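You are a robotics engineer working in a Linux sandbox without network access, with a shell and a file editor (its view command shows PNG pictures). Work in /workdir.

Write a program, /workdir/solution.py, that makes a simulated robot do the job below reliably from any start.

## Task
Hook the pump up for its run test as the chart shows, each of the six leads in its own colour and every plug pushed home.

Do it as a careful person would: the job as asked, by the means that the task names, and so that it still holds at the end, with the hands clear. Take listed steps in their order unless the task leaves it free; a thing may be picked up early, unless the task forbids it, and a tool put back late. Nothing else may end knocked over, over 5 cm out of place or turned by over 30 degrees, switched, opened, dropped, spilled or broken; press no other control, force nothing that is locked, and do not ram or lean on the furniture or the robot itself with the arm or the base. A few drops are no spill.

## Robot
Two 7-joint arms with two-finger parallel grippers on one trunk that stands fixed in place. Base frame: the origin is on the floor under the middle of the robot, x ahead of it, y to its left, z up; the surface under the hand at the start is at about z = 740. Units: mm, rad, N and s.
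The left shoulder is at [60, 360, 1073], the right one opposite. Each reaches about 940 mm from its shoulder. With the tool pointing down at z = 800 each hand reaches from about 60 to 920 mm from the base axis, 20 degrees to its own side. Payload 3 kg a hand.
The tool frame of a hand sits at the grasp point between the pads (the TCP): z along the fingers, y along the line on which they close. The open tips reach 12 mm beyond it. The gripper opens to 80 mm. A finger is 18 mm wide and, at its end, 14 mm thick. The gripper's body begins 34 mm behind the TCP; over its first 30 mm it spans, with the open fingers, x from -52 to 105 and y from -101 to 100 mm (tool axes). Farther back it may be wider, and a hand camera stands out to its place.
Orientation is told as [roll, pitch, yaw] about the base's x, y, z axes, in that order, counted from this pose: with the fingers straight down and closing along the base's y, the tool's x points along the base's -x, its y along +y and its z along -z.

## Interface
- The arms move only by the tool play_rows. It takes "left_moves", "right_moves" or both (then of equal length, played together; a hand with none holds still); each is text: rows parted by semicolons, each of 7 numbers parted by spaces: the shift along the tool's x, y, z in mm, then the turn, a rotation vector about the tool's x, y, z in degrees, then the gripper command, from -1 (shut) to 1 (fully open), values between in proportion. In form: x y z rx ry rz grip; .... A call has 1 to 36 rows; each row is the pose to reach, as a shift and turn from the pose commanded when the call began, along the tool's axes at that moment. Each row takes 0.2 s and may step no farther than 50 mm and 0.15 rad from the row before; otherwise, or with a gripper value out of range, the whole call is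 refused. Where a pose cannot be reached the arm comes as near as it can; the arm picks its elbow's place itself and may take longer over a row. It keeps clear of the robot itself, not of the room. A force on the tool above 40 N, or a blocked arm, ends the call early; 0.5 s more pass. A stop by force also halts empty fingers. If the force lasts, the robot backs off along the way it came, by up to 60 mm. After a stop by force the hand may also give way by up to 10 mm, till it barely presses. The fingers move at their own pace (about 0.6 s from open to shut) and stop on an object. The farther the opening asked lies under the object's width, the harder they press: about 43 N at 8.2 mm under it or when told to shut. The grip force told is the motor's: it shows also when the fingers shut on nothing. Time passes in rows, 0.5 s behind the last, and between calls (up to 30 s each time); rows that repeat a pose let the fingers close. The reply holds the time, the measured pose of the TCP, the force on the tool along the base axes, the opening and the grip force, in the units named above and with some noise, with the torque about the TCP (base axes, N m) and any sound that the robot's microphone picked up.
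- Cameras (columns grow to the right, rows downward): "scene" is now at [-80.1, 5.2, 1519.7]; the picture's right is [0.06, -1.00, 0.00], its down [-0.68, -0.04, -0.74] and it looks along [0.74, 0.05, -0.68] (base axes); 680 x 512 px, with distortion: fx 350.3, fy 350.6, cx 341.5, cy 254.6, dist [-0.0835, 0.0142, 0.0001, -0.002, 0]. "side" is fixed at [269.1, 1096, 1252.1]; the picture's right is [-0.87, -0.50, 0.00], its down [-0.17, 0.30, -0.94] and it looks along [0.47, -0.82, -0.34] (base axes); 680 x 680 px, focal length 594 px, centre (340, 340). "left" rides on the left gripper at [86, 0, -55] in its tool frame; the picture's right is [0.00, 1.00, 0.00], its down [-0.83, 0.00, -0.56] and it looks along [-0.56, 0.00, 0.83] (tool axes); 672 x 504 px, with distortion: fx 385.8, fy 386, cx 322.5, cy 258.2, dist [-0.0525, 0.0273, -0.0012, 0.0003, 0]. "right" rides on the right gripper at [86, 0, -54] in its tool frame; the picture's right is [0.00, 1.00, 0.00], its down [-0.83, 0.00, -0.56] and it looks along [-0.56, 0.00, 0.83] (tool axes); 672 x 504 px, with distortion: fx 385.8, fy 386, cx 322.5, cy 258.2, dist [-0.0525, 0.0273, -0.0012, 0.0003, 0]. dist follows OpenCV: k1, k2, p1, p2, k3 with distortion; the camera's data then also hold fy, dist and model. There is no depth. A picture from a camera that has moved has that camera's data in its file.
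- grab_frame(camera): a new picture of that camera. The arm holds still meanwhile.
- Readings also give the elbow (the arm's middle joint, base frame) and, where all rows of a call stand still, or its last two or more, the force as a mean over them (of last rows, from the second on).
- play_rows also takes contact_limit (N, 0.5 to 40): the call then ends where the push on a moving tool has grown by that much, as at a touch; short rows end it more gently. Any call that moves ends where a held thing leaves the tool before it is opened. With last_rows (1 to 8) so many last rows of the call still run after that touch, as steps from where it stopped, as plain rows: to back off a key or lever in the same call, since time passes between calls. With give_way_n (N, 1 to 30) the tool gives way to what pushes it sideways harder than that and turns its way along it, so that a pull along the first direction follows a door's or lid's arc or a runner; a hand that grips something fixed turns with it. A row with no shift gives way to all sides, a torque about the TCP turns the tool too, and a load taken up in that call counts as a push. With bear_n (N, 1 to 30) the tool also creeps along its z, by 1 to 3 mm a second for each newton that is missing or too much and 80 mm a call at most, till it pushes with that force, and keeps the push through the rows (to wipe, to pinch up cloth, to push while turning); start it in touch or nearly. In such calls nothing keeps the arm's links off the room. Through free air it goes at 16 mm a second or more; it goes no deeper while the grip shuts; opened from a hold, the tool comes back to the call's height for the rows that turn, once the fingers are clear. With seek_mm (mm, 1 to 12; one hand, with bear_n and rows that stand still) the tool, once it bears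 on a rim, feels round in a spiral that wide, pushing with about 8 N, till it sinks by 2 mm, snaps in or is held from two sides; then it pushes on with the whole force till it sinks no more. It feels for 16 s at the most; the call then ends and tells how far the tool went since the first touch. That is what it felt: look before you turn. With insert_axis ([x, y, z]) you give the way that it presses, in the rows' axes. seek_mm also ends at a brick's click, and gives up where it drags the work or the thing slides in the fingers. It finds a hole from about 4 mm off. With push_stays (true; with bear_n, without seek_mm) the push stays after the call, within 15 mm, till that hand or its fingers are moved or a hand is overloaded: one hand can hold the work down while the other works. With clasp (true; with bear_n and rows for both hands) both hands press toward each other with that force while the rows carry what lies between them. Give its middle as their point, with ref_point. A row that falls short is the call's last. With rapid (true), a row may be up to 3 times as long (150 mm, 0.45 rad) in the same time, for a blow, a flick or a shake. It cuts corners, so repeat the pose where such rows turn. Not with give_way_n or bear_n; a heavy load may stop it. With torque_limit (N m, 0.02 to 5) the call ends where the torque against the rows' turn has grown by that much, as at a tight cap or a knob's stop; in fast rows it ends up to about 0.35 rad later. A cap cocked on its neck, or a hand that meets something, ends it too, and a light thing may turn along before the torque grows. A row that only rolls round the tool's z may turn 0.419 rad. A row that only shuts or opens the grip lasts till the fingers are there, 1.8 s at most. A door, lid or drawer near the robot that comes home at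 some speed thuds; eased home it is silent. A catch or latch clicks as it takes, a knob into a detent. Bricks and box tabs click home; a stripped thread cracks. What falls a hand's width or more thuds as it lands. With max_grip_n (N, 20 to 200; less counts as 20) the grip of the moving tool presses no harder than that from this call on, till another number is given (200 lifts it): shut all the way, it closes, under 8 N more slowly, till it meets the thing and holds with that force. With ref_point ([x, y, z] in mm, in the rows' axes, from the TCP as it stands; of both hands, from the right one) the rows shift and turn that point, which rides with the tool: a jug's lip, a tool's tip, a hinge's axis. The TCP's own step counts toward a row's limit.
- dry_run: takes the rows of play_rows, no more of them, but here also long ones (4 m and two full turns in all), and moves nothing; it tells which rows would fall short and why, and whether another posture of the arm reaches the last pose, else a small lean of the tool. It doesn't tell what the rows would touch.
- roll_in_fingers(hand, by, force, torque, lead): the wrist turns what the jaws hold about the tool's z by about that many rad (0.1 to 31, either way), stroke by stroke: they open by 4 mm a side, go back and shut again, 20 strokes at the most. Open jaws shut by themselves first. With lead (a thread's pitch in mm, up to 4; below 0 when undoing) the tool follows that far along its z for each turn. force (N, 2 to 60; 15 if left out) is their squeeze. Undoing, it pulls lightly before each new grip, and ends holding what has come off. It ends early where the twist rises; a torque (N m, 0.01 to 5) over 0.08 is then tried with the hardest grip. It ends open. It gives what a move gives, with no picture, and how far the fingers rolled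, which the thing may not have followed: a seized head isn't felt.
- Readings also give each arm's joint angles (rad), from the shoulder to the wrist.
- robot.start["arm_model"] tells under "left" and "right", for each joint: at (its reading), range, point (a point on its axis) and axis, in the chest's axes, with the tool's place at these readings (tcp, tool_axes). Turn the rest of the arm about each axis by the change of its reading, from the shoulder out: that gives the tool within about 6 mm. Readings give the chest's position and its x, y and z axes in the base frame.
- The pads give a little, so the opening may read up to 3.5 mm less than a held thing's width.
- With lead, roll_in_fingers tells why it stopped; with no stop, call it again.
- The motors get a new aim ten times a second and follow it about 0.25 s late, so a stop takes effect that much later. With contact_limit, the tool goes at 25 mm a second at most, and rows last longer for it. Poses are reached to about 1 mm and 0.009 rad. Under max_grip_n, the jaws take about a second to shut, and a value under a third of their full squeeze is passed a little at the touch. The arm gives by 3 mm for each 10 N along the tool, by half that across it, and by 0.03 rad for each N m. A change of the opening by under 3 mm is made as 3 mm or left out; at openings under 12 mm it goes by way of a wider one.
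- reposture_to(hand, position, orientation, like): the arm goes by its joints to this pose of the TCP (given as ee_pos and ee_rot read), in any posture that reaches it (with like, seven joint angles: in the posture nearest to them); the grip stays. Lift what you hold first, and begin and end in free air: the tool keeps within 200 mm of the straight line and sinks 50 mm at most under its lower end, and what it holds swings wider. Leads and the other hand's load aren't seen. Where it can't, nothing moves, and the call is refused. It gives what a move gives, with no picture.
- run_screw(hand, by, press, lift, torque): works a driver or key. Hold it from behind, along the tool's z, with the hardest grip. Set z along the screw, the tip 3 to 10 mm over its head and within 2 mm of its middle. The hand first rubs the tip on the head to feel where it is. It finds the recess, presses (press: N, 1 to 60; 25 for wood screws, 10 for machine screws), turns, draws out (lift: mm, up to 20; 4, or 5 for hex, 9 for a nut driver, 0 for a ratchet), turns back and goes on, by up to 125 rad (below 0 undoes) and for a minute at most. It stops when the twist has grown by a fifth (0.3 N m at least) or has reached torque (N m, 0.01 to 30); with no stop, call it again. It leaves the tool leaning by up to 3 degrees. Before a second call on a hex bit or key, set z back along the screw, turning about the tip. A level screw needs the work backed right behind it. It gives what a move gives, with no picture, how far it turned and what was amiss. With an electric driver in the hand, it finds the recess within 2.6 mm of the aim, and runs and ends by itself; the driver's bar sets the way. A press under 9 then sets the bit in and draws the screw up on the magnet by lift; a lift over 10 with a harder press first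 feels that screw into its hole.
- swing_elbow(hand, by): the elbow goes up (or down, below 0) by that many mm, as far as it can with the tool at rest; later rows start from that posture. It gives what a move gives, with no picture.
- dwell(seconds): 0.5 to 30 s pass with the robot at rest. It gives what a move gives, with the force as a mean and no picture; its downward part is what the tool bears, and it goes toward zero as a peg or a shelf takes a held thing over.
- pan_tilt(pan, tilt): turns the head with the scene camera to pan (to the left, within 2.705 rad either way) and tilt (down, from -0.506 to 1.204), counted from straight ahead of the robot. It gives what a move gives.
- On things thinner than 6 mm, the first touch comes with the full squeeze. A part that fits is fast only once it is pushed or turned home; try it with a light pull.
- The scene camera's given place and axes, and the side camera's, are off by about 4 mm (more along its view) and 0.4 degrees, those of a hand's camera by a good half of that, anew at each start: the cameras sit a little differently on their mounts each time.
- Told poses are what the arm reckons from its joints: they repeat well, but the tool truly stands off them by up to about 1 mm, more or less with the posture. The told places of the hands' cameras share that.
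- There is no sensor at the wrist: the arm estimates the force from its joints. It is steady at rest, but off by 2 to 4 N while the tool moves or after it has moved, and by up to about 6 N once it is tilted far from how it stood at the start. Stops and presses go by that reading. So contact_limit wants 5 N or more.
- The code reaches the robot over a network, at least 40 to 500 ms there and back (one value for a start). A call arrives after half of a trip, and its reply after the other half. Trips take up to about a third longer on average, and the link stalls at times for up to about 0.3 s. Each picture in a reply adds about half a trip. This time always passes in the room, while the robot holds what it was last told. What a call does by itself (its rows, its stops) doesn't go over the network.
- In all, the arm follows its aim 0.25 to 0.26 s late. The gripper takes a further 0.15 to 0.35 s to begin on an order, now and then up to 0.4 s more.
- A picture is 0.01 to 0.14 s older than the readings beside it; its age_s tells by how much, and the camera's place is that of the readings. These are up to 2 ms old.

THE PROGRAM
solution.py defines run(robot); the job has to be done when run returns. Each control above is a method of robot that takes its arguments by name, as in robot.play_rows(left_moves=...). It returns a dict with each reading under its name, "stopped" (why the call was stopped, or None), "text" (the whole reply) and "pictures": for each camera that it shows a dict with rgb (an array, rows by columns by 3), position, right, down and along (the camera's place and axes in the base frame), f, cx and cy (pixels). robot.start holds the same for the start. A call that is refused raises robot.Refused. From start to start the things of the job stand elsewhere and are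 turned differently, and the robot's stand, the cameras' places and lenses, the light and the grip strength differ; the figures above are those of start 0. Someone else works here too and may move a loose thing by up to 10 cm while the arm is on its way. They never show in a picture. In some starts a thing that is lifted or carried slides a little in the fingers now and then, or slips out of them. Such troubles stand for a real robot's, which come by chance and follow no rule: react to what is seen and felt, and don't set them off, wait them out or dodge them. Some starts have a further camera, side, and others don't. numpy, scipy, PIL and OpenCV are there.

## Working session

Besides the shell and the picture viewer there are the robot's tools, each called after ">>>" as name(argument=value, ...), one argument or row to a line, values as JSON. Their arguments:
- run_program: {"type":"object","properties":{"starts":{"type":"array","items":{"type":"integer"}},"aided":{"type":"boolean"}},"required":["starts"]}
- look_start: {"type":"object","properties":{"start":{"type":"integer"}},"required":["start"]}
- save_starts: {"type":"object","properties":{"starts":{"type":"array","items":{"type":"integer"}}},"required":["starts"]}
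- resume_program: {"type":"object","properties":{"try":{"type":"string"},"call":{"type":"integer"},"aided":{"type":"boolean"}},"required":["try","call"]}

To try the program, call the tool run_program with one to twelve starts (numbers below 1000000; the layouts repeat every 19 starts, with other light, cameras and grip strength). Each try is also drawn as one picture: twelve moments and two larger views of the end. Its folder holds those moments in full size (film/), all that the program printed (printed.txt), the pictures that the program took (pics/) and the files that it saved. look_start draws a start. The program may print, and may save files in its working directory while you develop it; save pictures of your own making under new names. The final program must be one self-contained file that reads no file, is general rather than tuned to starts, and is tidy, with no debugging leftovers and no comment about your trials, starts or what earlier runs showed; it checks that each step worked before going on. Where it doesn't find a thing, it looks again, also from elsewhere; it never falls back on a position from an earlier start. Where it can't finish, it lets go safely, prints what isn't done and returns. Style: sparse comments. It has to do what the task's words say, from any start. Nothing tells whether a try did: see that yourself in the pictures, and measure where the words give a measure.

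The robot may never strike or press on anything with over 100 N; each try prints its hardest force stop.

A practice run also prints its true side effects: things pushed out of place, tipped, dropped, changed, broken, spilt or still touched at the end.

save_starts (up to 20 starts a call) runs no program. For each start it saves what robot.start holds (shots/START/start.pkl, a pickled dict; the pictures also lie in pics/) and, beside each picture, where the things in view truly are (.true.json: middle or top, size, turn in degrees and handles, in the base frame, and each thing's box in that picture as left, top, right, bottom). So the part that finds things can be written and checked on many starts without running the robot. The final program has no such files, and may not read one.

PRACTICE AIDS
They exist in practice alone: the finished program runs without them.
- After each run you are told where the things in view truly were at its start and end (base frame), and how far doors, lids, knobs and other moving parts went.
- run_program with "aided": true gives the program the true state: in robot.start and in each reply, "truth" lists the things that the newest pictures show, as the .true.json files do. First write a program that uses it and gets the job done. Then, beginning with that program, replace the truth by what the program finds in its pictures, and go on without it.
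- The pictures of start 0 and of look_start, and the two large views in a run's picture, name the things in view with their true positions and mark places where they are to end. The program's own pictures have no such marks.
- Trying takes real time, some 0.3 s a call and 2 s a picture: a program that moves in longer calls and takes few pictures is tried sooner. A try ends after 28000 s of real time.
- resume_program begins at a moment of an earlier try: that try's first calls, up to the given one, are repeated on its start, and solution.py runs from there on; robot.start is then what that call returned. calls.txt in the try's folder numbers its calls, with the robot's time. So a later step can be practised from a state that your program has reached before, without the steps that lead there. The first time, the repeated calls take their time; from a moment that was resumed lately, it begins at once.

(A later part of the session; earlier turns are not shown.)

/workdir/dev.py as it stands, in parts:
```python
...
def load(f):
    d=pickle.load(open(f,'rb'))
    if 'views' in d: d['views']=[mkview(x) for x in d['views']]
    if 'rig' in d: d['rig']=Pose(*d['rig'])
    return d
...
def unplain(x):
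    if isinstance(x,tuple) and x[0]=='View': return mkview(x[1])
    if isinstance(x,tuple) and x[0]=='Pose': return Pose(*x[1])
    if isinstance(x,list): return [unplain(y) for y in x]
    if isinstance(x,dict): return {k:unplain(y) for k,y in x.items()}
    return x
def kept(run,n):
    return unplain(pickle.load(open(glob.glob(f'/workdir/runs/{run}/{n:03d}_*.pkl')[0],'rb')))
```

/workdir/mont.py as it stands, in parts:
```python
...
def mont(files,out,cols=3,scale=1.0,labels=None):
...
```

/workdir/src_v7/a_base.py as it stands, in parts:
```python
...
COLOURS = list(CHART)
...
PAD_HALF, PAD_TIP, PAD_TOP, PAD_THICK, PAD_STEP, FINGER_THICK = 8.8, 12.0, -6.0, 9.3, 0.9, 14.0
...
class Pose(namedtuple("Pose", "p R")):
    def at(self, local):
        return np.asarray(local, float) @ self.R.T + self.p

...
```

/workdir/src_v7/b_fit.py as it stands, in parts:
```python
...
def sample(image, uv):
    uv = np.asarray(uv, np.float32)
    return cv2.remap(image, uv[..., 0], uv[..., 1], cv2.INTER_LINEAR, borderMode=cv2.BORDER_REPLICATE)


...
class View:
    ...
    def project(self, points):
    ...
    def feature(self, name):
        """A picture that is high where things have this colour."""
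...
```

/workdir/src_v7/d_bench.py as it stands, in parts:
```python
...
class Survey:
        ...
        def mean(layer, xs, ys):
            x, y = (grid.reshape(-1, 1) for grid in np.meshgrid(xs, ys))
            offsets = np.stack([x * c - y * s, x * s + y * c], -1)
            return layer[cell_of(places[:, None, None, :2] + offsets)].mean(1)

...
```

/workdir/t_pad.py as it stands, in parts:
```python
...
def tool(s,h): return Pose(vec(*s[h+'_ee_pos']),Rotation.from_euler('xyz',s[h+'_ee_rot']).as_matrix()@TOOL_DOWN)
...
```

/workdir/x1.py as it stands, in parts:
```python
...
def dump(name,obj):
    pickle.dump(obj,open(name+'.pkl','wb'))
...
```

```bash
cd /workdir; cat src/c_arm.py
```

```text
# ---------------------------------------------------------------- moving the arms

DEAD_HEADING = 137  # outward, degrees: a wrist can't turn through it
FELL_SHORT = "a hand fell short of its aim"


class Setback(Exception):
    """A step did not work; the job goes on with a fresh look."""


def padded(way, length):
    return list(way) + [way[-1]] * (length - len(way))


def camera_over(x, y, z, pitch):
    R = tool_axes(0, pitch)
    return Pose(vec(x, y, z) - R @ CAMERA_AT, R)


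class Arm:
    def __init__(self, arms, name):
        self.arms, self.name, self.side = arms, name, HANDS[name]
        self.aim, self.opening = self.pose, self.gap
        self.easy_joints = self.reading("joint angles")
        self.mount_error = np.zeros(3)

    def reading(self, key):
        return self.arms.readings[f"{self.name}_{key}"]

    @property
    def pose(self):
        R = Rotation.from_euler("xyz", self.reading("ee_rot")).as_matrix() @ TOOL_DOWN
        return self.arms.frame.inverse().then(Pose(vec(*self.reading("ee_pos")), R))

    @property
    def gap(self):
        return self.reading("finger_gap")

    @property
    def force(self):
        return vec(*self.reading("force")) @ self.arms.frame.R

    @property
    def twisted(self):
        """Whether the shoulder has wound itself into a posture with less reach."""
        return abs(self.reading("joint angles")[2] - self.easy_joints[2]) > 0.9

    @property
    def rest(self):
        return self.arms.frame.inverse().then(camera_over(385, 450 * self.side, BENCH_Z + 400, 0))

    def look(self, reply=None):
        reply = reply or self.arms.robot.grab_frame(camera=self.name)
        return View(reply["pictures"][self.name], self.arms.frame, self.pose, self.gap, self.mount_error)

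    def calibrate(self, reply=None):
        """Finds how far the camera sits off its given place, from where it sees the pads."""
        view = self.look(reply)
        seen, share = align([view], pad_outline, self.pose, vec(3, 3, 3, 0.01, 0.01, 0.01), (24, 12, 5, 2))
        if share > 0.8:
            self.mount_error = self.mount_error - self.pose.local(seen.p)
        return share > 0.8

    def angles(self, pose):
        """Roll, pitch and yaw, the yaw counted the way round that the wrist goes."""
        roll, pitch, yaw = Rotation.from_matrix(pose.R @ TOOL_DOWN).as_euler("xyz", degrees=True)
        return vec(roll, pitch, self.side * (DEAD_HEADING - (DEAD_HEADING - self.side * yaw) % 360))

    def rows_along(self, way, step, turn=8):
        rows, last = [], self.aim
        for pose in way:
            shift, swing = pose.p - last.p, self.angles(pose) - self.angles(last)
            swing = wrap(swing) if abs(wrap(swing[2])) < 20 else swing
            angle = np.linalg.norm(swing) + 0.6 * min(abs(swing[0]), abs(swing[2]))
            count = int(np.ceil(max(np.linalg.norm(shift) / step, angle / turn, 1)))
            for share in np.arange(1, count + 1) / count:
                R = Rotation.from_euler("xyz", self.angles(last) + share * swing, degrees=True).as_matrix()
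                rows.append(Pose(last.p + share * shift, R @ TOOL_DOWN))
            last = pose
        return rows

    def text(self, rows):
        changes = [self.aim.change_to(row) for row in rows]
        for before, change in zip(changes, changes[1:]):
            if np.linalg.norm(change[3:] - before[3:]) > np.pi:
                change[3:] -= 2 * np.pi * unit(change[3:])
        grip = min(self.opening / 40 - 1, 1)
        return "; ".join(" ".join(f"{v:.3f}" for v in (*c[:3], *np.degrees(c[3:]), grip)) for c in changes)

    def can_go(self, way):
        """Whether the arm could follow this way with the other one at rest."""
        if any(abs(wrap(self.side * self.angles(pose)[2] - DEAD_HEADING)) < 9 for pose in way):
            return False
        idle = self.arms.other(self)
        aside = idle.rows_along([idle.rest], 400, 50)
        rows = [self.aim] * len(aside) + self.rows_along(way, 400, 50)
        reply = self.arms.robot.dry_run(**{f"{self.name}_moves": self.text(rows),
                                           f"{idle.name}_moves": idle.text(padded(aside, len(rows)))})
        return f"{self.name} hand would fall short" not in reply

    def untwist(self):
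        """Goes by its joints to its resting pose, in an easy posture."""
        self.move(self.rest)
        pose = self.arms.frame.then(self.rest)
        self.arms.call("reposture_to", hand=self.name, position=pose.p.tolist(), like=self.easy_joints,
                       orientation=Rotation.from_matrix(pose.R @ TOOL_DOWN).as_euler("xyz").tolist())
        self.aim = self.pose

    def is_at(self, pose):
        miss = pose.change_to(self.pose)
        return np.linalg.norm(miss[:3]) < 4 and np.linalg.norm(miss[3:]) < 0.05

    def move(self, *way, opening=None, step=45, **options):
        """Goes through these poses; returns why it stopped short of the last, or None."""
        self.opening = self.opening if opening is None else opening
        return self.arms.move({self: way or [self.aim]}, step, **options)

    def go(self, *way, **options):
        stopped = self.move(*way, **options)
        if stopped:
            raise Setback(stopped)

    def set_fingers(self, opening, **options):
        self.opening = opening
        self.arms.play({self: [self.aim]}, 45, **options)

    def touch_down(self, pose, beyond):
        """Sinks to this pose and feels a little beyond it; returns how far above it the hand came to rest."""
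        self.go(pose.moved((0, 0, 17)), pose.moved((0, 0, 8)), step=5, contact_limit=14)
        for limit in (5, 8):
            self.move(pose.moved((0, 0, -beyond)), step=1.3, contact_limit=limit)
            if self.pose.p[2] < pose.p[2] + 2.5:
                break
        return self.pose.p[2] - pose.p[2]

    def come_clear(self):
        """Lifts the open hand from among the leads. A cord that clings to a pad is slackened and drawn off its tip."""
        self.aim = self.pose
        for back in (6, 45, 70, 20):
            if not self.move(self.aim.moved((-back, 0, max(230 - self.aim.p[2], 40))), step=15, contact_limit=14):
                return
            x, _, z = self.aim.p
            slack = self.aim.moved(25 * unit(vec(max(-60 - x, 0), 0, min(70 - z, 0))))
            self.move(slack, opening=max(self.opening, 50 * (z > 60)), contact_limit=14)
            if self.aim.p[2] > 80:
                tilt = Rotation.align_vectors([unit(vec(1.4, 0, -1))], [self.aim.R[:, 2]])[0].as_rotvec()
                self.move(self.aim.swung(self.aim.p, tilt), contact_limit=20)


class Arms:
    def __init__(self, robot):
        self.robot, self.readings = robot, robot.start
        self.frame = ORIGIN
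        self.snapped = False
        self.both = [Arm(self, name) for name in HANDS]

    def __iter__(self):
        return iter(self.both)

    def work_in(self, frame):
        """From now on poses and pictures are told in this frame."""
        self.frame = self.frame.then(frame)
        for arm in self:
            arm.aim = frame.inverse().then(arm.aim)

    def other(self, arm):
        return self.both[arm is self.both[0]]

    def call(self, tool, **arguments):
        self.readings = getattr(self.robot, tool)(**arguments)
        self.snapped |= "snap" in self.readings["text"]
        return self.readings["stopped"]

    def play(self, ways, step, **options):
        rows = {arm: arm.rows_along(way, step) for arm, way in ways.items()}
        length = max(map(len, rows.values()))
        for first in range(0, length, 36):
            batch = {arm: padded(way, length)[first:first + 36] for arm, way in rows.items()}
            stopped = self.call("play_rows", **{f"{a.name}_moves": a.text(r) for a, r in batch.items()}, **options)
            for arm, played in batch.items():
                arm.aim = arm.pose if stopped or "bear_n" in options else played[-1]
            if stopped:
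                return stopped
        return None

    def move(self, ways, step=45, **options):
        """Moves the hands through free air, or until they touch; returns why they stopped short, or None."""
        for _ in range(2):
            stopped = self.play(ways, step, **options)
            if stopped or "contact_limit" in options or "bear_n" in options:
                return stopped
            late = {}
            for arm, way in ways.items():
                if arm.is_at(arm.aim):
                    arm.aim = arm.aim.nudged(0.25 * arm.aim.change_to(arm.pose))
                else:
                    arm.aim, late[arm] = arm.pose, way[-1:]
            if not late:
                return None
            ways = late
        return FELL_SHORT
```

```bash
cd /workdir; sed -n '498,520p' runs/030_start10/calls.txt | cut -c1-200; ls runs/030_start10 runs/030_start10/film; ls runs/030_start10/pics | tail -40 | tr '\n' ' '; grep -n "survey" runs/030_start10/log.txt | cut -c1-200
```

```text
498 740.7 s dry_run
499 740.9 s dry_run
500 742.2 s play_rows
501 747.3 s play_rows
502 749.6 s play_rows
503 771.3 s play_rows
504 786.6 s play_rows
505 788.0 s play_rows
506 789.5 s play_rows
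507 793.2 s play_rows
508 793.4 s grab_frame
509 793.7 s grab_frame
510 796.8 s play_rows
511 798.4 s play_rows
512 800.1 s play_rows
513 802.6 s play_rows
514 805.7 s play_rows
515 810.5 s play_rows
516 811.4 s play_rows
517 812.9 s play_rows
518 815.4 s reposture_to
519 817.2 s play_rows
520 817.4 s grab_frame
runs/030_start10:
001_survey.pkl
002_dangling.pkl
003_dangling.pkl
004_dangling.pkl
005_survey.pkl
006_cord.pkl
007_survey.pkl
008_close.pkl
009_held.pkl
010_held.pkl
011_survey.pkl
012_inspect.pkl
013_inspect.pkl
014_inspect.pkl
calls.txt
film
film.png
log.txt
pics
printed.txt
solution.py

runs/030_start10/film:
00_695s.png
01_732s.png
02_732s.png
03_771s.png
04_771s.png
05_813s.png
06_813s.png
07_858s.png
08_858s.png
09_904s.png
10_904s.png
11_914s.png
532_right.json 532_right.png 534_right.json 534_right.png 541_left.json 541_left.png 543_left.json 543_left.png 563_left.json 563_left.png 564_right.json 564_right.png 576_left.json 576_left.png 577_right.json 577_right.png 579_right.json 579_right.png 588_left.json 588_left.png 591_left.json 591_left.png 592_right.json 592_right.png 596_left.json 596_left.png 602_left.json 602_left.png 605_left.json 605_left.png 616_left.json 616_left.png 617_right.json 617_right.png 621_left.json 621_left.png 628_right.json 628_right.png 633_right.json 633_right.png 3:[725s c22] survey 1 0 loose 11 in 5 views [[0.195, -0.314], [0.398, 0.173]]
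20:[821s c64] survey 5 0 loose 11 in 5 views [[-0.007, -0.101], [0.407, 0.161]]
28:[848s c77] survey 7 1 loose 11 in 2 views [[0.843, -0.813], [0.168, 0.024]]
41:[893s c101] survey 11 0 loose 12 in 2 views [[0.145, 0.054], [0.169, 0.024]]
```

```bash
cd /workdir; cat mont.py | head -30; python3 - <<'E'
from PIL import Image
import glob
fs=['runs/030_start10/film/03_771s.png','runs/030_start10/film/05_813s.png']+sorted(glob.glob('runs/030_start10/pics/50[89]_*.png'))
print(fs)
ims=[Image.open(f).convert('RGB').resize((640,480)) for f in fs]
W=Image.new('RGB',(1280,960))
for i,m in enumerate(ims[:4]): W.paste(m,((i%2)*640,(i//2)*480))
W.save('v/a.png')
E
```

```text
import sys,cv2,numpy as np
def mont(files,out,cols=3,scale=1.0,labels=None):
    ims=[cv2.imread(f) if isinstance(f,str) else f for f in files]
    h=max(i.shape[0] for i in ims);w=max(i.shape[1] for i in ims)
    rows=(len(ims)+cols-1)//cols
    M=np.zeros((rows*h,cols*w,3),np.uint8)
    for k,i in enumerate(ims):
        i=i.copy()
        if labels: cv2.putText(i,str(labels[k]),(5,20),0,0.7,(0,255,255),2)
        M[k//cols*h:k//cols*h+i.shape[0],k%cols*w:k%cols*w+i.shape[1]]=i
    if scale!=1: M=cv2.resize(M,None,fx=scale,fy=scale,interpolation=cv2.INTER_AREA if scale<1 else cv2.INTER_CUBIC)
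    cv2.imwrite(out,M)
['runs/030_start10/film/03_771s.png', 'runs/030_start10/film/05_813s.png']
```

View /workdir/v/a.png

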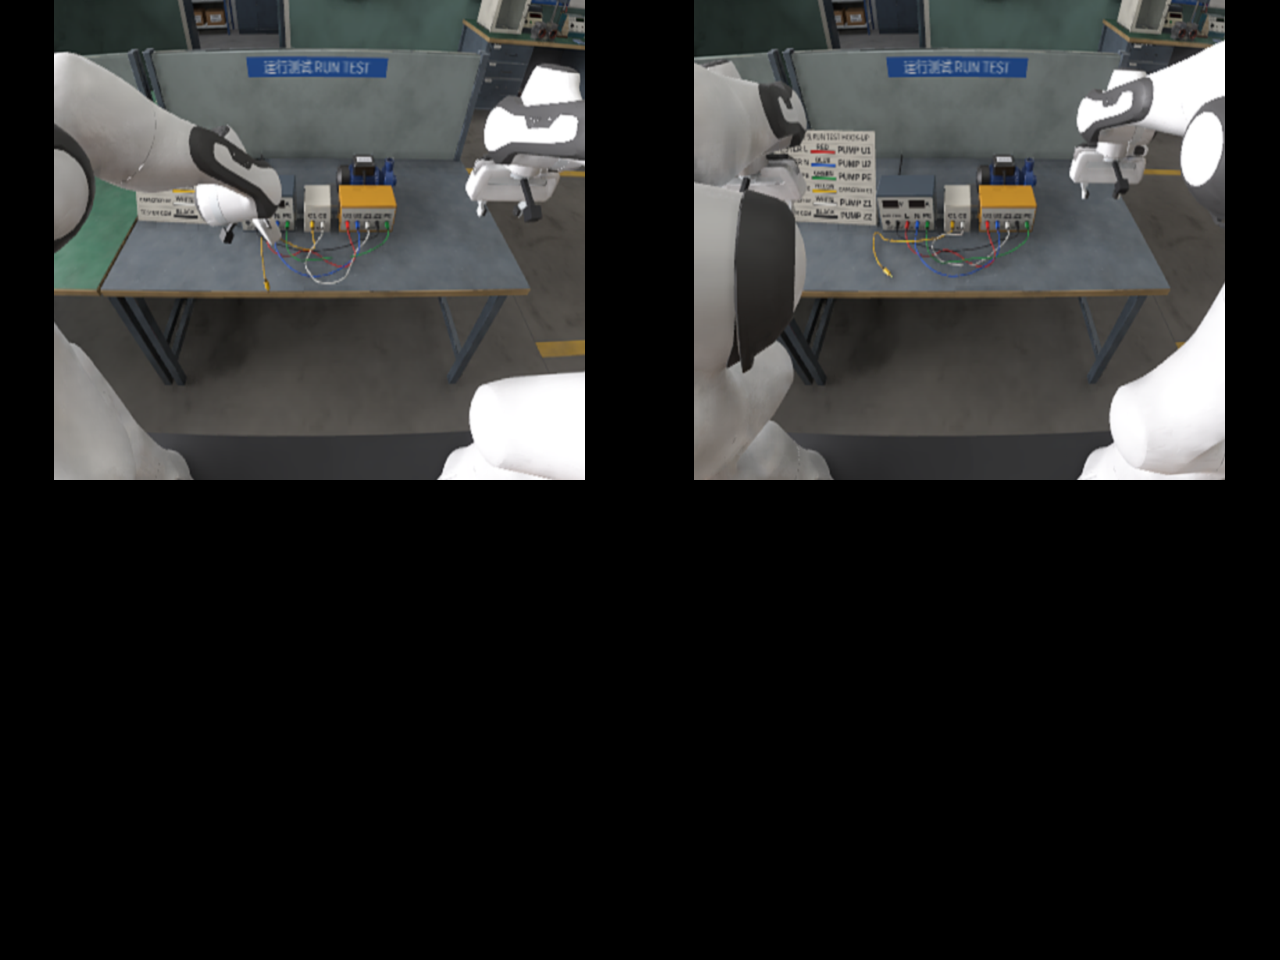

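```bash
cd /workdir; python3 - <<'E'
from dev import *
from mont import mont
import cv2, numpy as np
k=kept('030_start10',5)
vs=k['views']
print([v.tool for v in vs])
mont([cv2.cvtColor(np.clip(v.rgb*(255 if v.rgb.max()<=1.5 else 1),0,255).astype(np.uint8),cv2.COLOR_RGB2BGR) for v in vs],'v/a.png',3,0.7)
E
```

```text
[Pose(p=array([-121.22096583,  234.97829143,  275.4       ]), R=array([[-9.66369622e-01, -6.49061293e-03, -2.57075137e-01],
       [-6.27246329e-03,  9.99978936e-01, -1.66861035e-03],
       [ 2.57080552e-01, -5.42101086e-20, -9.66389978e-01]])), Pose(p=array([-121.78139345, -234.72652643,  274.9       ]), R=array([[-9.66902081e-01, -9.53656432e-07, -2.55147734e-01],
       [ 4.92483395e-04,  9.99998130e-01, -1.87004159e-03],
       [ 2.55147259e-01, -1.93380312e-03, -9.66900272e-01]])), Pose(p=array([-172.26573115,  419.60123674,  284.5       ]), R=array([[-0.98993383, -0.00106608, -0.14152694],
       [-0.00147565,  0.99999502,  0.00278903],
       [ 0.14152327,  0.0029698 , -0.98993048]])), Pose(p=array([-173.53495464, -420.00830887,  286.        ]), R=array([[-0.99076014,  0.00323817, -0.13558706],
       [ 0.00347693,  0.99999279, -0.00152419],
       [ 0.13558114, -0.00198153, -0.99076426]])), Pose(p=array([-121.70274921,    0.57518163,  310.4       ]), R=array([[-9.65873768e-01, -1.52670294e-03, -2.59008750e-01],
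       [-4.73914216e-04,  9.99991371e-01, -4.12707467e-03],
       [ 2.59012816e-01, -3.86348524e-03, -9.65866158e-01]]))]
```

View /workdir/v/a.png

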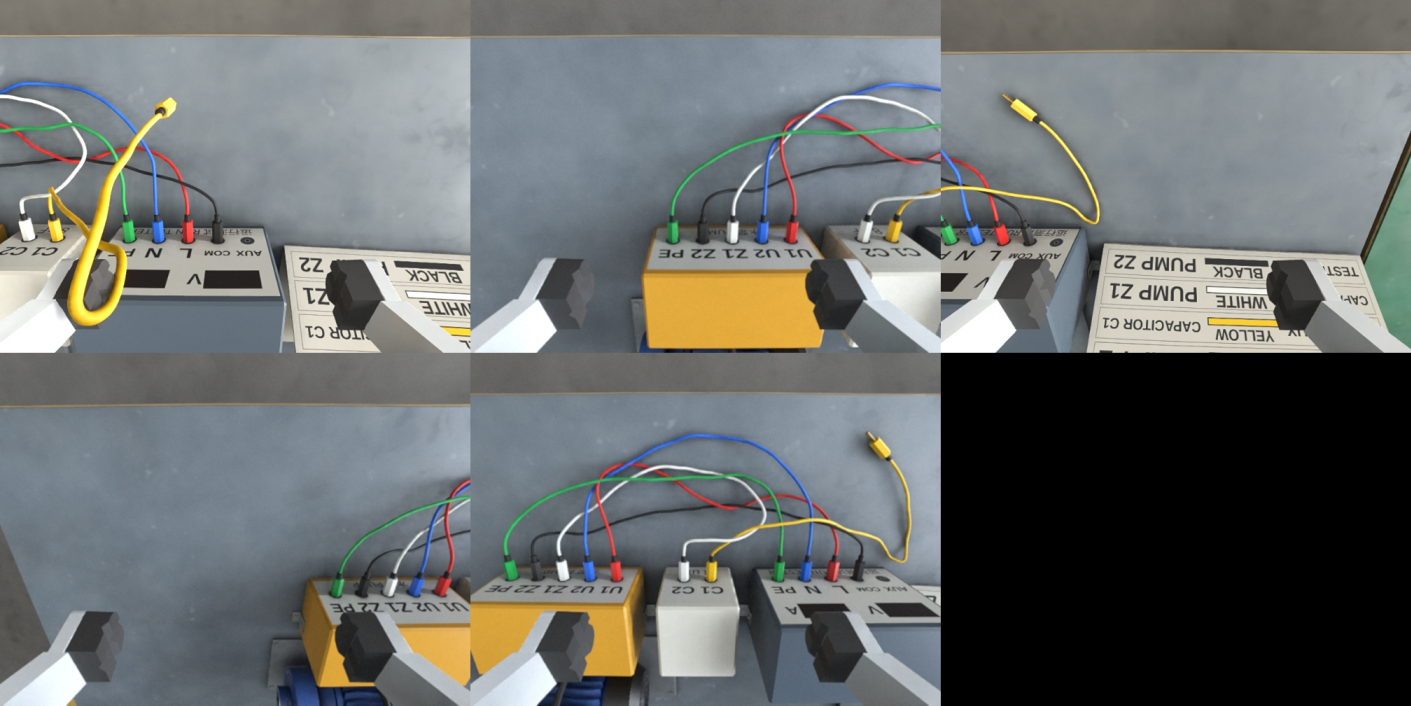

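```bash
cd /workdir; cat src/a_base.py; sed -n 1,140p src/b_fit.py; cat dev.py
```

```text
"""Hook the pump up for its run test: six leads, twelve plugs, as the chart shows."""
from collections import Counter, namedtuple
from itertools import islice

import cv2
import numpy as np
from scipy import ndimage, sparse
from scipy.sparse.csgraph import dijkstra
from scipy.spatial import KDTree
from scipy.spatial.transform import Rotation

CHART = {
    "red": ("tester L", "pump U1"),
    "blue": ("tester N", "pump U2"),
    "green": ("tester PE", "pump PE"),
    "yellow": ("tester AUX", "capacitor C1"),
    "white": ("capacitor C2", "pump Z1"),
    "black": ("tester COM", "pump Z2"),
}
COLOURS = list(CHART)
COLOUR_OF = {socket: colour for colour, sockets in CHART.items() for socket in sockets}
BENCH_Z = 740.0
HANDS = {"left": 1, "right": -1}

# The rig's frame: on the bench under the middle of the socket row, x into the boxes, y to the left.
SOCKETS = {
    "tester AUX": 266, "tester COM": 228, "tester L": 190, "tester N": 152, "tester PE": 114,
    "capacitor C1": 19, "capacitor C2": -19,
    "pump U1": -114, "pump U2": -152, "pump Z1": -190, "pump Z2": -228, "pump PE": -266,
}
SOCKET_Z, SOCKET_RADIUS = 42.0, 9.0
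BOXES, BOX_DEPTH = ((87, 293, 142), (-51, 51, 107), (-293, -87, 107)), 130  # y from, y to, height

# A plug's frame: in the middle of its hexagonal body, x toward the pin.
BODY_HALF, BODY_RADIUS, BODY_FLAT, CHAMFER = 14.0, 6.9, 6.0, 1.0
PIN_TIP, PIN_RADIUS = 30.0, 2.0
BOOT_END, BOOT_RADIUS = -22.0, 3.5
CORD_RADIUS, CORD_LENGTH = 2.0, 510.0

# The hand, in tool axes.
PAD_HALF, PAD_TIP, PAD_TOP, PAD_THICK, PAD_STEP, FINGER_THICK = 8.8, 12.0, -6.0, 9.3, 0.9, 14.0
CAMERA_AT = (85.5, 0.0, -54.5)
TOOL_DOWN = np.diag([-1.0, 1.0, -1.0])
FORWARD, _, UP = np.eye(3)


def vec(*values):
    return np.array(values, float)


def unit(v):
    return v / (np.linalg.norm(v, axis=-1, keepdims=True) + 1e-9)


def heading(direction):
    return np.degrees(np.arctan2(direction[1], direction[0]))


def toward(degrees):
    angle = np.radians(degrees)
    return np.stack([np.cos(angle), np.sin(angle), 0 * angle], -1)


def wrap(degrees):
    return (degrees + 180) % 360 - 180


def turned(yaw=0.0, pitch=0.0, roll=0.0):
    """Axes whose x has this heading and rises by pitch (degrees)."""
    return Rotation.from_euler("xyz", [roll, -pitch, yaw], degrees=True).as_matrix()


def tool_axes(yaw, pitch):
    """The hand with its camera behind and its fingers slanting ahead by pitch."""
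    return turned(yaw, pitch) @ TOOL_DOWN


class Pose(namedtuple("Pose", "p R")):
    def at(self, local):
        return np.asarray(local, float) @ self.R.T + self.p

    def local(self, points):
        return (np.asarray(points, float) - self.p) @ self.R

    def then(self, other):
        return Pose(self.at(other.p), self.R @ other.R)

    def inverse(self):
        return Pose(-self.p @ self.R, self.R.T)

    def moved(self, shift):
        return Pose(self.p + shift, self.R)

    def nudged(self, step):
        """Shifted by step[:3] and turned by step[3:], along its own axes."""
        return Pose(self.at(step[:3]), self.R @ Rotation.from_rotvec(step[3:]).as_matrix())

    def change_to(self, other):
        return np.append(self.local(other.p), Rotation.from_matrix(self.R.T @ other.R).as_rotvec())

    def swung(self, centre, rotvec):
        R = Rotation.from_rotvec(rotvec).as_matrix()
        return Pose(centre + R @ (self.p - centre), R @ self.R)


ORIGIN = Pose(np.zeros(3), np.eye(3))


# ---------------------------------------------------------------- pictures and model fitting

def sample(image, uv):
    uv = np.asarray(uv, np.float32)
    return cv2.remap(image, uv[..., 0], uv[..., 1], cv2.INTER_LINEAR, borderMode=cv2.BORDER_REPLICATE)


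def disc(diameter):
    return cv2.getStructuringElement(cv2.MORPH_ELLIPSE, (diameter, diameter))


def cuboid(x, y, z):
    return np.array([(a, b, c) for a in x for b in y for c in z], float)


def finger_parts(gap):
    """The convex parts of both fingers, as corner points in tool axes."""
    parts = []
    for side in (1, -1):
        tip = cuboid((-PAD_HALF, PAD_HALF), (0, FINGER_THICK), (PAD_TOP, PAD_TIP))
        shank = np.vstack([cuboid((-10, 10), (PAD_THICK, 16), (PAD_TOP,)), cuboid((-11, 11), (17, 27), (-25,))])
        root = cuboid((-11, 11), (11, 27), (-37, -25))
        parts += [(part + (0, gap / 2, 0)) * (1, side, 1) for part in (tip, shank, root)]
    return parts


class View:
    """A hand camera's picture, with the tool pose and finger gap at which it was taken."""

    def __init__(self, picture, frame, tool, gap, mount_error):
        self.rgb = picture["rgb"].astype(np.float32)
        self.size = vec(*self.rgb.shape[1::-1])
        self.axes = np.array([picture["right"], picture["down"], picture["along"]], float) @ frame.R
        self.eye = frame.local(picture["position"]) + tool.R @ mount_error
        self.focal = vec(picture["f"], picture.get("fy", picture["f"]))
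        self.centre = vec(picture["cx"], picture["cy"])
        self.dist = np.asarray(picture.get("dist", np.zeros(5)), float)
        self.tool, self.gap = tool, gap
        self.features = {}

    def project(self, points):
        c = (np.asarray(points, float) - self.eye) @ self.axes.T
        depth = np.maximum(c[..., 2], 1.0)
        x, y = np.clip(c[..., 0] / depth, -1.6, 1.6), np.clip(c[..., 1] / depth, -1.6, 1.6)
        k1, k2, p1, p2, k3 = self.dist
        r = x * x + y * y
        s = 1 + r * (k1 + r * (k2 + r * k3))
        bent = [x * s + 2 * p1 * x * y + p2 * (r + 2 * x * x), y * s + p1 * (r + 2 * y * y) + 2 * p2 * x * y]
        return np.stack(bent, -1) * self.focal + self.centre

    def on_level(self, uv, z):
        K = np.array([[self.focal[0], 0, self.centre[0]], [0, self.focal[1], self.centre[1]], [0, 0, 1]])
        x, y = cv2.undistortPoints(np.array([[uv]], float), K, self.dist).ravel()
        ray = vec(x, y, 1) @ self.axes
        return self.eye + ray * (z - self.eye[2]) / min(ray[2], -1e-3)

    def shows(self, uv, border=3):
        return np.all((uv > border) & (uv < self.size - 1 - border), axis=-1)

    def fingers(self):
        return [self.project(self.tool.at(part)) for part in finger_parts(self.gap)]

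    def feature(self, name):
        """A picture that is high where things have this colour."""
        if name.startswith("not "):
            return 0.5 * self.feature("black") - 0.7 * self.feature(name[4:])
        if name not in self.features:
            r, g, b = cv2.split(cv2.GaussianBlur(self.rgb, (0, 0), 0.6) / (self.rgb.mean() + 10))
            self.features[name] = {
                "red": lambda: r - np.maximum(g, b),
                "blue": lambda: (b - np.maximum(r, g)) * 1.5,
                "green": lambda: (g - np.maximum(r, b)) * 2,
                "yellow": lambda: np.minimum(r, 1.3 * g) - b,
                "white": lambda: np.minimum(np.minimum(r, g), b),
                "black": lambda: -np.maximum(np.maximum(r, g), b) * 1.6,
            }[name]().astype(np.float32)
        return self.features[name]


# Short straight edges in a model's frame, each with a point on its inner side and the colour there.
Edges = namedtuple("Edges", "start end inner colour")


def edges_along(corners, inner, colour, piece=4.0, measured_on=None):
    lengths = np.linalg.norm(np.diff(corners if measured_on is None else measured_on, axis=0), axis=1)
    points = [corners[0]]
    for a, b, length in zip(corners, corners[1:], lengths):
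        points += list(np.linspace(a, b, 1 + max(1, round(length / piece)))[1:])
    points = np.array(points)
    n = len(points) - 1
    return Edges(points[:-1], points[1:], np.tile(inner, (n, 1)), np.full(n, colour, object))


def joined(groups):
    return Edges(*(np.concatenate(parts) for parts in zip(*groups)))


def silhouette(view, pose, corners, colour, piece):
    uv = view.project(pose.at(corners)).astype(np.float32)
    kept = cv2.approxPolyDP(cv2.convexHull(uv), 0.4, True)[:, 0]
    order = [np.abs(uv - point).sum(1).argmin() for point in (*kept, kept[0])]
    return edges_along(corners[order], corners.mean(0), colour, piece, view.project(pose.at(corners[order])))


def unhidden(view, pose, edges, covers=(), margin=1.5):
    """The edges that lie in the picture, clear of the fingers and of these convex picture regions."""
    points = pose.at((edges.start + edges.end) / 2)
    uv = view.project(points)

    def clear_of(regions):
        hulls = [cv2.convexHull(region.astype(np.float32)) for region in regions]
        return np.array([all(cv2.pointPolygonTest(h, p, True) < -margin for h in hulls) for p in uv.tolist()], bool)

    before_fingers = view.tool.local(points)[:, 0] > PAD_HALF - 2.5
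    keep = view.shows(uv) & clear_of(covers) & (before_fingers | clear_of(view.fingers()))
    return Edges(*(part[keep] for part in edges))


def measure_edges(view, pose, edges, reach):
    """Where the picture has each edge: its place, its outward normal and its strength."""
    a, b, inner = (view.project(pose.at(part)) for part in edges[:3])
    middle = view.project(pose.at((edges.start + edges.end) / 2))
    normal = unit((b - a)[:, ::-1] * (1, -1))
    normal *= np.where(np.sum(normal * (middle - inner), 1) < 0, -1, 1)[:, None]
    offsets = np.arange(-reach - 1.5, reach + 1.6, 0.5)
    profile = np.zeros((len(a), len(offsets)))
    for colour in set(edges.colour):
        chosen = edges.colour == colour
        for t in (-0.3, -0.1, 0.1, 0.3):
            uv = (middle + t * (b - a))[chosen, None] + offsets[:, None] * normal[chosen, None]
            profile[chosen] += sample(view.feature(colour), uv) / 4
    drop, offsets = profile[:, :-4] - profile[:, 4:], offsets[2:-2]
    rows = np.arange(len(a))
    best = 1 + np.argmax((drop * (1 - 0.3 * (offsets / reach) ** 2))[:, 1:-1], 1)
    before, peak, after = (drop[rows, best + k] for k in (-1, 0, 1))
    fine = np.clip((before - after) / np.minimum(2 * (before - 2 * peak + after), -1e-6), -1, 1)
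    strength = np.where((peak >= 0.9 * before) & (peak >= 0.9 * after), np.clip((peak - 0.03) / 0.15, 0, 1), 0)
    return middle + (offsets[best] + 0.5 * fine)[:, None] * normal, normal, strength


import glob,pickle,json,sys
exec(''.join(open(f).read() for f in sorted(glob.glob('/workdir/src/[a-y]_*.py'))))
from mont import mont
def note(*a): pass
def keep(*a,**k): return 0
_ARMS=[]
def mkview(d):
    v=View.__new__(View); v.__dict__.update(d); v.rgb=d['rgb'].astype(np.float32); v.tool=Pose(*d['tool']); v.features={}; return v
def load(f):
    d=pickle.load(open(f,'rb'))
    if 'views' in d: d['views']=[mkview(x) for x in d['views']]
    if 'rig' in d: d['rig']=Pose(*d['rig'])
    return d
def bgr(a): return np.ascontiguousarray(np.clip(a,0,255).astype(np.uint8)[...,::-1])
def upright(a): return np.ascontiguousarray(a[::-1,::-1])
def reframe(v,rig):
    v.eye=rig.local(v.eye); v.axes=v.axes@rig.R; v.tool=rig.inverse().then(v.tool); return v
PAL={'red':(0,0,255),'blue':(255,80,0),'green':(0,200,0),'yellow':(0,230,230),'white':(255,255,255),'black':(0,0,0)}
def draw_survey(sv,plugs=(),extra=None):
    im=np.full((*MAP_SHAPE,3),120.)
    im[~sv.seen]=(90,60,90)
    for c,s in sv.scores.items(): im=im*(1-s[...,None])+s[...,None]*np.array(PAL[c])
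    im=im.astype(np.uint8)
    def px(p): return tuple(int(round(v)) for v in (p[:2]-MAP_FROM)[::-1])
    for p in plugs:
        cv2.polylines(im,[np.array([px(q) for q in p.pose.at([(-16,10,0),(16,10,0),(34,0,0),(16,-10,0),(-16,-10,0)])])],True,(255,0,255))
    if extra: extra(im,px)
    return upright(im)
class FakeRobot:
    def __init__(s,start): s.start=start
def start_views(i):
    st=pickle.load(open(f'/workdir/shots/{i}/start.pkl','rb')); arms=Arms(FakeRobot(st))
    for a in arms: a.calibrate(st)
    vs=[a.look(st) for a in arms]; rig=find_rig(vs,740); rig,_=fit_rig(vs,rig,SOCKETS,vec(5,5,1,.01,.01,.5),(8,4,2))
    return [reframe(v,rig) for v in vs],rig
def overlay(v,items,zoom=4,size=(110,90),centre=None,gain=1.0):
    "items: list of (pose,outline)"
    c=v.project(items[0][0].p if centre is None else centre)
    im=cv2.resize(bgr(cv2.getRectSubPix(v.rgb,size,(float(c[0]),float(c[1])))*gain),None,fx=zoom,fy=zoom,interpolation=cv2.INTER_CUBIC)
    o=(np.array(size)*zoom-1)/2
    for k,(pose,outline) in enumerate(items):
        e=outline(v,pose)
        for m in v.project(pose.at((e.start+e.end)/2)):
            cv2.circle(im,tuple(int(round(t)) for t in (m-c)*zoom+o),1,((255,0,255),(255,255,0),(0,255,255))[k%3],-1)
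    return upright(im)
def ypr(R):
    r=Rotation.from_matrix(R).as_euler('xyz',degrees=True); return np.array([r[2],-r[1],r[0]]).round(1)
def unplain(x):
    if isinstance(x,tuple) and x[0]=='View': return mkview(x[1])
    if isinstance(x,tuple) and x[0]=='Pose': return Pose(*x[1])
    if isinstance(x,list): return [unplain(y) for y in x]
    if isinstance(x,dict): return {k:unplain(y) for k,y in x.items()}
    return x
def kept(run,n):
    return unplain(pickle.load(open(glob.glob(f'/workdir/runs/{run}/{n:03d}_*.pkl')[0],'rb')))
```

```bash
cd /workdir; sed -n 140,302p src/b_fit.py; cat src/z_dev.py | head -30
```

```text
def align(views, outline, pose, spread, reaches):
    """Fits a model's pose to the pictures' edges; returns it and the share of edges that agree.

    outline(view, pose) gives the visible edges; spread is how far (mm, degrees) the pose may be off.
    """
    spread = np.append(spread[:3], np.radians(spread[3:]))
    start, step, share = pose, np.zeros(6), 0.0
    for reach in reaches:
        pose, found = start.nudged(step), []
        for view in views:
            edges = outline(view, pose)
            if len(edges.start):
                found.append((view, (edges.start + edges.end) / 2, *measure_edges(view, pose, edges, reach)))
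        if not found:
            return pose, 0.0

        def misses(trial):
            moved = start.nudged(trial)
            return np.concatenate([np.sum((v.project(moved.at(m)) - uv) * n, 1) for v, m, uv, n, _ in found])

        strength = np.concatenate([f[4] for f in found])
        miss = misses(step)
        J = np.stack([(misses(step + 0.01 * e) - miss) / 0.01 for e in np.diag(spread)], 1)
        for scale in (reach, reach / 2, max(reach / 4, 0.6), max(reach / 5, 0.6)):
            weight = strength / (1 + (miss / scale) ** 2) ** 2 / 0.6 ** 2
            change = np.linalg.solve(J.T @ (J * weight[:, None]) + np.eye(6), -J.T @ (weight * miss) - step / spread)
            step = step + change * spread
            miss = misses(step)
        share = float(np.mean((strength > 0.2) & (np.abs(miss) < 1.3)))
    return start.nudged(step), share


def pad_outline(view, pose):
    """The borders between each dark pad and its light finger."""
    groups = []
    for side in (1, -1):
        y, inner = view.gap / 2 + PAD_THICK, vec(PAD_HALF - 3, view.gap / 2 + 3, PAD_TOP + 1) * (1, side, 1)
        for ends in (((PAD_HALF, y, PAD_TOP + 2), (PAD_HALF, y, PAD_TIP - 3)),
                     ((PAD_HALF - 2, y - PAD_STEP, PAD_TOP), (3 - PAD_HALF, y - PAD_STEP, PAD_TOP))):
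            groups.append(edges_along(np.array(ends) * (1, side, 1), inner, "black", 2.0))
    return joined(groups)


def ring(x, radius, count=12):
    angle = np.arange(count) * 2 * np.pi / count
    return np.stack([np.full(count, float(x)), radius * np.cos(angle), radius * np.sin(angle)], 1)


def mouth_of(socket):
    return vec(0, SOCKETS[socket], SOCKET_Z)


def box_of(socket):
    return next(box for box in BOXES if box[0] < SOCKETS[socket] < box[1])


def socket_edges(socket, upper_only):
    corners = ring(0, SOCKET_RADIUS / np.cos(np.pi / 16), 16) + mouth_of(socket)
    return edges_along(corners[1:8] if upper_only else np.vstack([corners, corners[:1]]), mouth_of(socket), "black")


def socket_spots(view, z):
    """Places at height z where the picture shows a dark disc of a socket's size."""
    dark = -np.log(cv2.GaussianBlur(view.rgb, (0, 0), 0.6).max(2) + 15)
    mask = (cv2.morphologyEx(dark, cv2.MORPH_TOPHAT, disc(41)) > 0.47).astype(np.uint8)
    spots = []
    for contour in cv2.findContours(mask, cv2.RETR_LIST, cv2.CHAIN_APPROX_NONE)[0]:
        area = cv2.contourArea(contour)
        if area < 30 or area < 0.85 * cv2.contourArea(cv2.convexHull(contour)):
            continue
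        spot = view.on_level(contour.mean((0, 1)), z)
        expected = cv2.contourArea(view.project(spot + ring(0, SOCKET_RADIUS)).astype(np.float32))
        if 0.6 * expected < area < 1.6 * expected:
            spots.append(spot)
    return spots


def find_rig(views, bench_z):
    """The rig's pose from the pattern of its sockets, or None."""
    spots = np.array([s for view in views for s in socket_spots(view, bench_z + SOCKET_Z)]).reshape(-1, 3)
    row = vec(*SOCKETS.values())
    best, rig = 6.5, None
    for a in spots:
        for b in spots:
            if np.linalg.norm(a - b) < 100 or abs(wrap(heading(a - b) - 90)) > 35:
                continue
            axes = turned(heading(a - b) - 90)
            local = (spots - a) @ axes
            for y in row:
                miss = np.hypot(local[:, :1], local[:, 1:2] + y - row).min(0)
                score = np.sum(np.maximum(1 - (miss / 11) ** 2, 0))
                if score > best:
                    best, rig = score, Pose(a - axes @ vec(0, y, SOCKET_Z), axes)
    return rig


def fit_rig(views, rig, sockets, spread, reaches, plugged=()):
    edges = joined([socket_edges(socket, socket in plugged) for socket in sockets])
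    return align(views, lambda view, pose: unhidden(view, pose, edges, margin=3), rig, spread, reaches)


def plug_body():
    return np.vstack([ring(-BODY_HALF, BODY_RADIUS - CHAMFER, 6), ring(CHAMFER - BODY_HALF, BODY_RADIUS, 6),
                      ring(BODY_HALF - CHAMFER / 2, BODY_RADIUS, 6), ring(BODY_HALF, BODY_RADIUS - CHAMFER / 2, 6)])


def rod(start, end, radius):
    return np.vstack([ring(start, radius), ring(end, radius)])


def plug_outline(colour):
    """Makes the outline function of a plug: body, boot and pin, each where the others leave it in sight."""
    body, boot = plug_body(), rod(BOOT_END, -BODY_HALF, BOOT_RADIUS)
    pin = np.vstack([rod(BODY_HALF, PIN_TIP - 1.5, PIN_RADIUS), ring(PIN_TIP, 0.7)])
    cord = rod(BOOT_END - 4, BOOT_END, CORD_RADIUS)

    def outline(view, pose):
        on_body, on_boot, on_pin, on_cord = (view.project(pose.at(part)) for part in (body, boot, pin, cord))
        from_behind = pose.local(view.eye)[0] < -BODY_HALF
        parts = (
            (body, colour, [on_boot, on_cord] if from_behind else [on_pin]),
            (boot, "black" if colour == "black" else "not " + colour,
             [on_cord] if from_behind and colour != "black" else [on_cord, on_body]),
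            (pin, "yellow", [on_body]),
        )
        return joined([unhidden(view, pose, silhouette(view, pose, part, paint, 5.0), covers)
                       for part, paint, covers in parts])

    return outline


def fit_black_from_behind(view, pose):
    """A black plug's sides may gleam, so its rear face gives its place and the outline beyond that its tilt."""
    rear = ring(CHAMFER - BODY_HALF, BODY_RADIUS, 6)

    def rear_outline(view, pose):
        return unhidden(view, pose, silhouette(view, pose, rear, "black", 4.0))

    def darkness(trial):
        return np.median(sample(view.feature("black"), view.project(trial.at(ring(-BODY_HALF, 4.8, 24)))[None]))

    def evidence(trial):
        edges = silhouette(view, trial, plug_body(), "black", 3.0)
        edges = unhidden(view, trial, edges, [view.project(trial.at(rear))])
        return np.sum(measure_edges(view, trial, edges, 1.5)[2] - 0.35) if len(edges.start) else 0

    guesses = [pose.moved((0, 0, rise)).nudged(vec(0, 0, 0, roll, 0, 0)) for rise in (0, 2.5, -2.5, 5, -5, 7.5) for roll in (0, 0.52)]
    fits = [align([view], rear_outline, guess, vec(1.2, 0.5, 1.5, 6, 0.01, 0.01), (9, 5, 2, 2)) for guess in guesses]
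    fitted, share = max(fits, key=lambda fit: fit[1] + 0.5 * darkness(fit[0]) + 0.04 * (fit is fits[0]))
    centre, tilts = fitted.at(rear.mean(0)), np.arange(-26, 29)
    trials = [fitted.swung(centre, -np.radians(tilt) * view.tool.R[:, 1]) for tilt in tilts]
    swing = -3 * (centre - pose.at(rear.mean(0)))[2]  # degrees: a plug whose rear has risen has likely tipped ahead
    unlikely = 0.06 * np.abs(tilts) + 0.22 * np.maximum(np.abs(tilts - swing) - abs(swing), 0)
    return trials[np.argmax(ndimage.gaussian_filter1d([evidence(trial) for trial in trials] - unlikely, 0.8))], share


def best_fit(view, colour, guesses, spread, reaches):
    """The best of the plug fits that begin at these poses; the first is preferred."""
    fits = [align([view], plug_outline(colour), guess, spread, reaches) for guess in guesses]
    return max(fits, key=lambda fit: fit[1] + 0.04 * (fit is fits[0]))




import pickle, time, os
_T0 = time.time(); _N = [0]; _ARMS = []
def _vd(v):
    d = dict(v.__dict__); d['features'] = {}; d['rgb'] = d['rgb'].astype(np.uint8); d['tool'] = tuple(d['tool']); return d
def _plain(x):
    if isinstance(x, View): return ('View', _vd(x))
    if isinstance(x, Pose): return ('Pose', tuple(x))
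    if isinstance(x, (list, tuple)): return [_plain(y) for y in x]
    if isinstance(x, dict): return {k: _plain(y) for k, y in x.items()}
    return x
def keep(tag, **things):
    _N[0] += 1
    pickle.dump(_plain(things), open(f'{_N[0]:03d}_{tag}.pkl', 'wb'))
    return _N[0]
def ypr(R):
    r = Rotation.from_matrix(R).as_euler('xyz', degrees=True); return np.array([r[2], -r[1], r[0]]).round(1)
def _fmt(x):
    if isinstance(x, Pose): return f'{x.p.round(1).tolist()}{ypr(x.R).tolist()}'
    if isinstance(x, np.ndarray): return str(x.round(1).tolist())
    if isinstance(x, (float, np.floating)): return f'{x:.2f}'
    return str(x)
_LOG = open('log.txt', 'a', buffering=1)
_CALLS = [0]
def note(*things):
    t = _ARMS[0].readings['time_s'] if _ARMS else 0
    _LOG.write(f'[{t:.0f}s c{_CALLS[0]}] ' + ' '.join(map(_fmt, things)) + '\n')
class Spy:
    def __init__(s, robot): s.robot, s.start, s.Refused, s.truth = robot, robot.start, robot.Refused, None
```

```bash
cd /workdir; cat > t_snag.py <<'E'
from dev import *
from multiprocessing import Pool
def score(view):
    out=[]
    for side in (1,-1):
        spots=np.array([(x,side*(view.gap/2+y),z) for x,z in [(PAD_HALF,z) for z in range(-4,10,2)]+[(x,PAD_TOP) for x in range(-6,8,2)] for y in (2,4,6)])
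        uv=view.project(view.tool.at(spots))[None]
        out.append([float(np.mean(sample(view.feature(c),uv)>(0.25 if c!='white' else 1.1))) for c in COLOURS[:5]])
    return np.array(out).max(0)
def one(f):
    d=unplain(pickle.load(open(f,'rb')))
    return [(f,i,score(v)) for i,v in enumerate(d['views'])]
if __name__=='__main__':
    fs=sorted(glob.glob('runs/0[12][0-9]_*/*_survey.pkl')+glob.glob('runs/030*/*_survey.pkl'))
    print(len(fs))
    with Pool(8) as p: R=[x for r in p.map(one,fs) for x in r]
    R.sort(key=lambda r:-r[2].max())
    print(len(R))
    for r in R[:30]: print(r[0][5:],r[1],r[2].round(2))
    pickle.dump(R,open('data/snag.pkl','wb'))
E
time python3 t_snag.py; nproc
```

```text
1323
3454
030_start10/005_survey.pkl 0 [0.26 0.   0.   0.88 0.  ]
016_start4/032_survey.pkl 1 [0.12 0.   0.   0.43 0.  ]
018_start2/037_survey.pkl 0 [0.   0.   0.   0.   0.36]
018_start2/041_survey.pkl 3 [0.33 0.   0.   0.   0.  ]
018_start2/029_survey.pkl 3 [0.31 0.   0.   0.   0.  ]
018_start2/033_survey.pkl 1 [0.31 0.   0.   0.   0.  ]
018_start2/033_survey.pkl 3 [0.31 0.   0.   0.   0.  ]
018_start2/035_survey.pkl 1 [0.31 0.   0.   0.   0.  ]
018_start2/035_survey.pkl 3 [0.31 0.   0.   0.   0.  ]
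018_start2/038_survey.pkl 1 [0.31 0.   0.   0.   0.  ]
018_start2/039_survey.pkl 1 [0.31 0.   0.   0.   0.  ]
018_start2/039_survey.pkl 3 [0.31 0.   0.   0.   0.  ]
018_start2/040_survey.pkl 1 [0.31 0.   0.   0.   0.  ]
018_start2/041_survey.pkl 1 [0.31 0.   0.   0.   0.  ]
018_start2/026_survey.pkl 0 [0.   0.   0.   0.   0.29]
018_start2/033_survey.pkl 0 [0.   0.   0.   0.   0.29]
018_start2/036_survey.pkl 3 [0.29 0.   0.   0.   0.  ]
018_start2/038_survey.pkl 3 [0.29 0.   0.   0.   0.  ]
018_start2/040_survey.pkl 3 [0.29 0.   0.   0.   0.  ]
018_start2/042_survey.pkl 1 [0.29 0.   0.   0.   0.  ]
028_start10/039_survey.pkl 0 [0.24 0.   0.   0.29 0.  ]
018_start2/032_survey.pkl 1 [0.26 0.   0.   0.   0.  ]
018_start2/026_survey.pkl 3 [0.24 0.   0.   0.   0.02]
018_start2/027_survey.pkl 3 [0.24 0.   0.   0.   0.  ]
018_start2/037_survey.pkl 1 [0.24 0.   0.   0.   0.  ]
018_start2/024_survey.pkl 1 [0.21 0.   0.   0.   0.17]
018_start2/025_survey.pkl 3 [0.21 0.   0.   0.   0.  ]
018_start2/032_survey.pkl 3 [0.21 0.   0.   0.   0.  ]
018_start2/034_survey.pkl 3 [0.21 0.   0.   0.   0.  ]
018_start2/037_survey.pkl 3 [0.21 0.   0.   0.   0.  ]
2
real	0m35.213s
user	0m52.896s
sys	0m15.092s
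```

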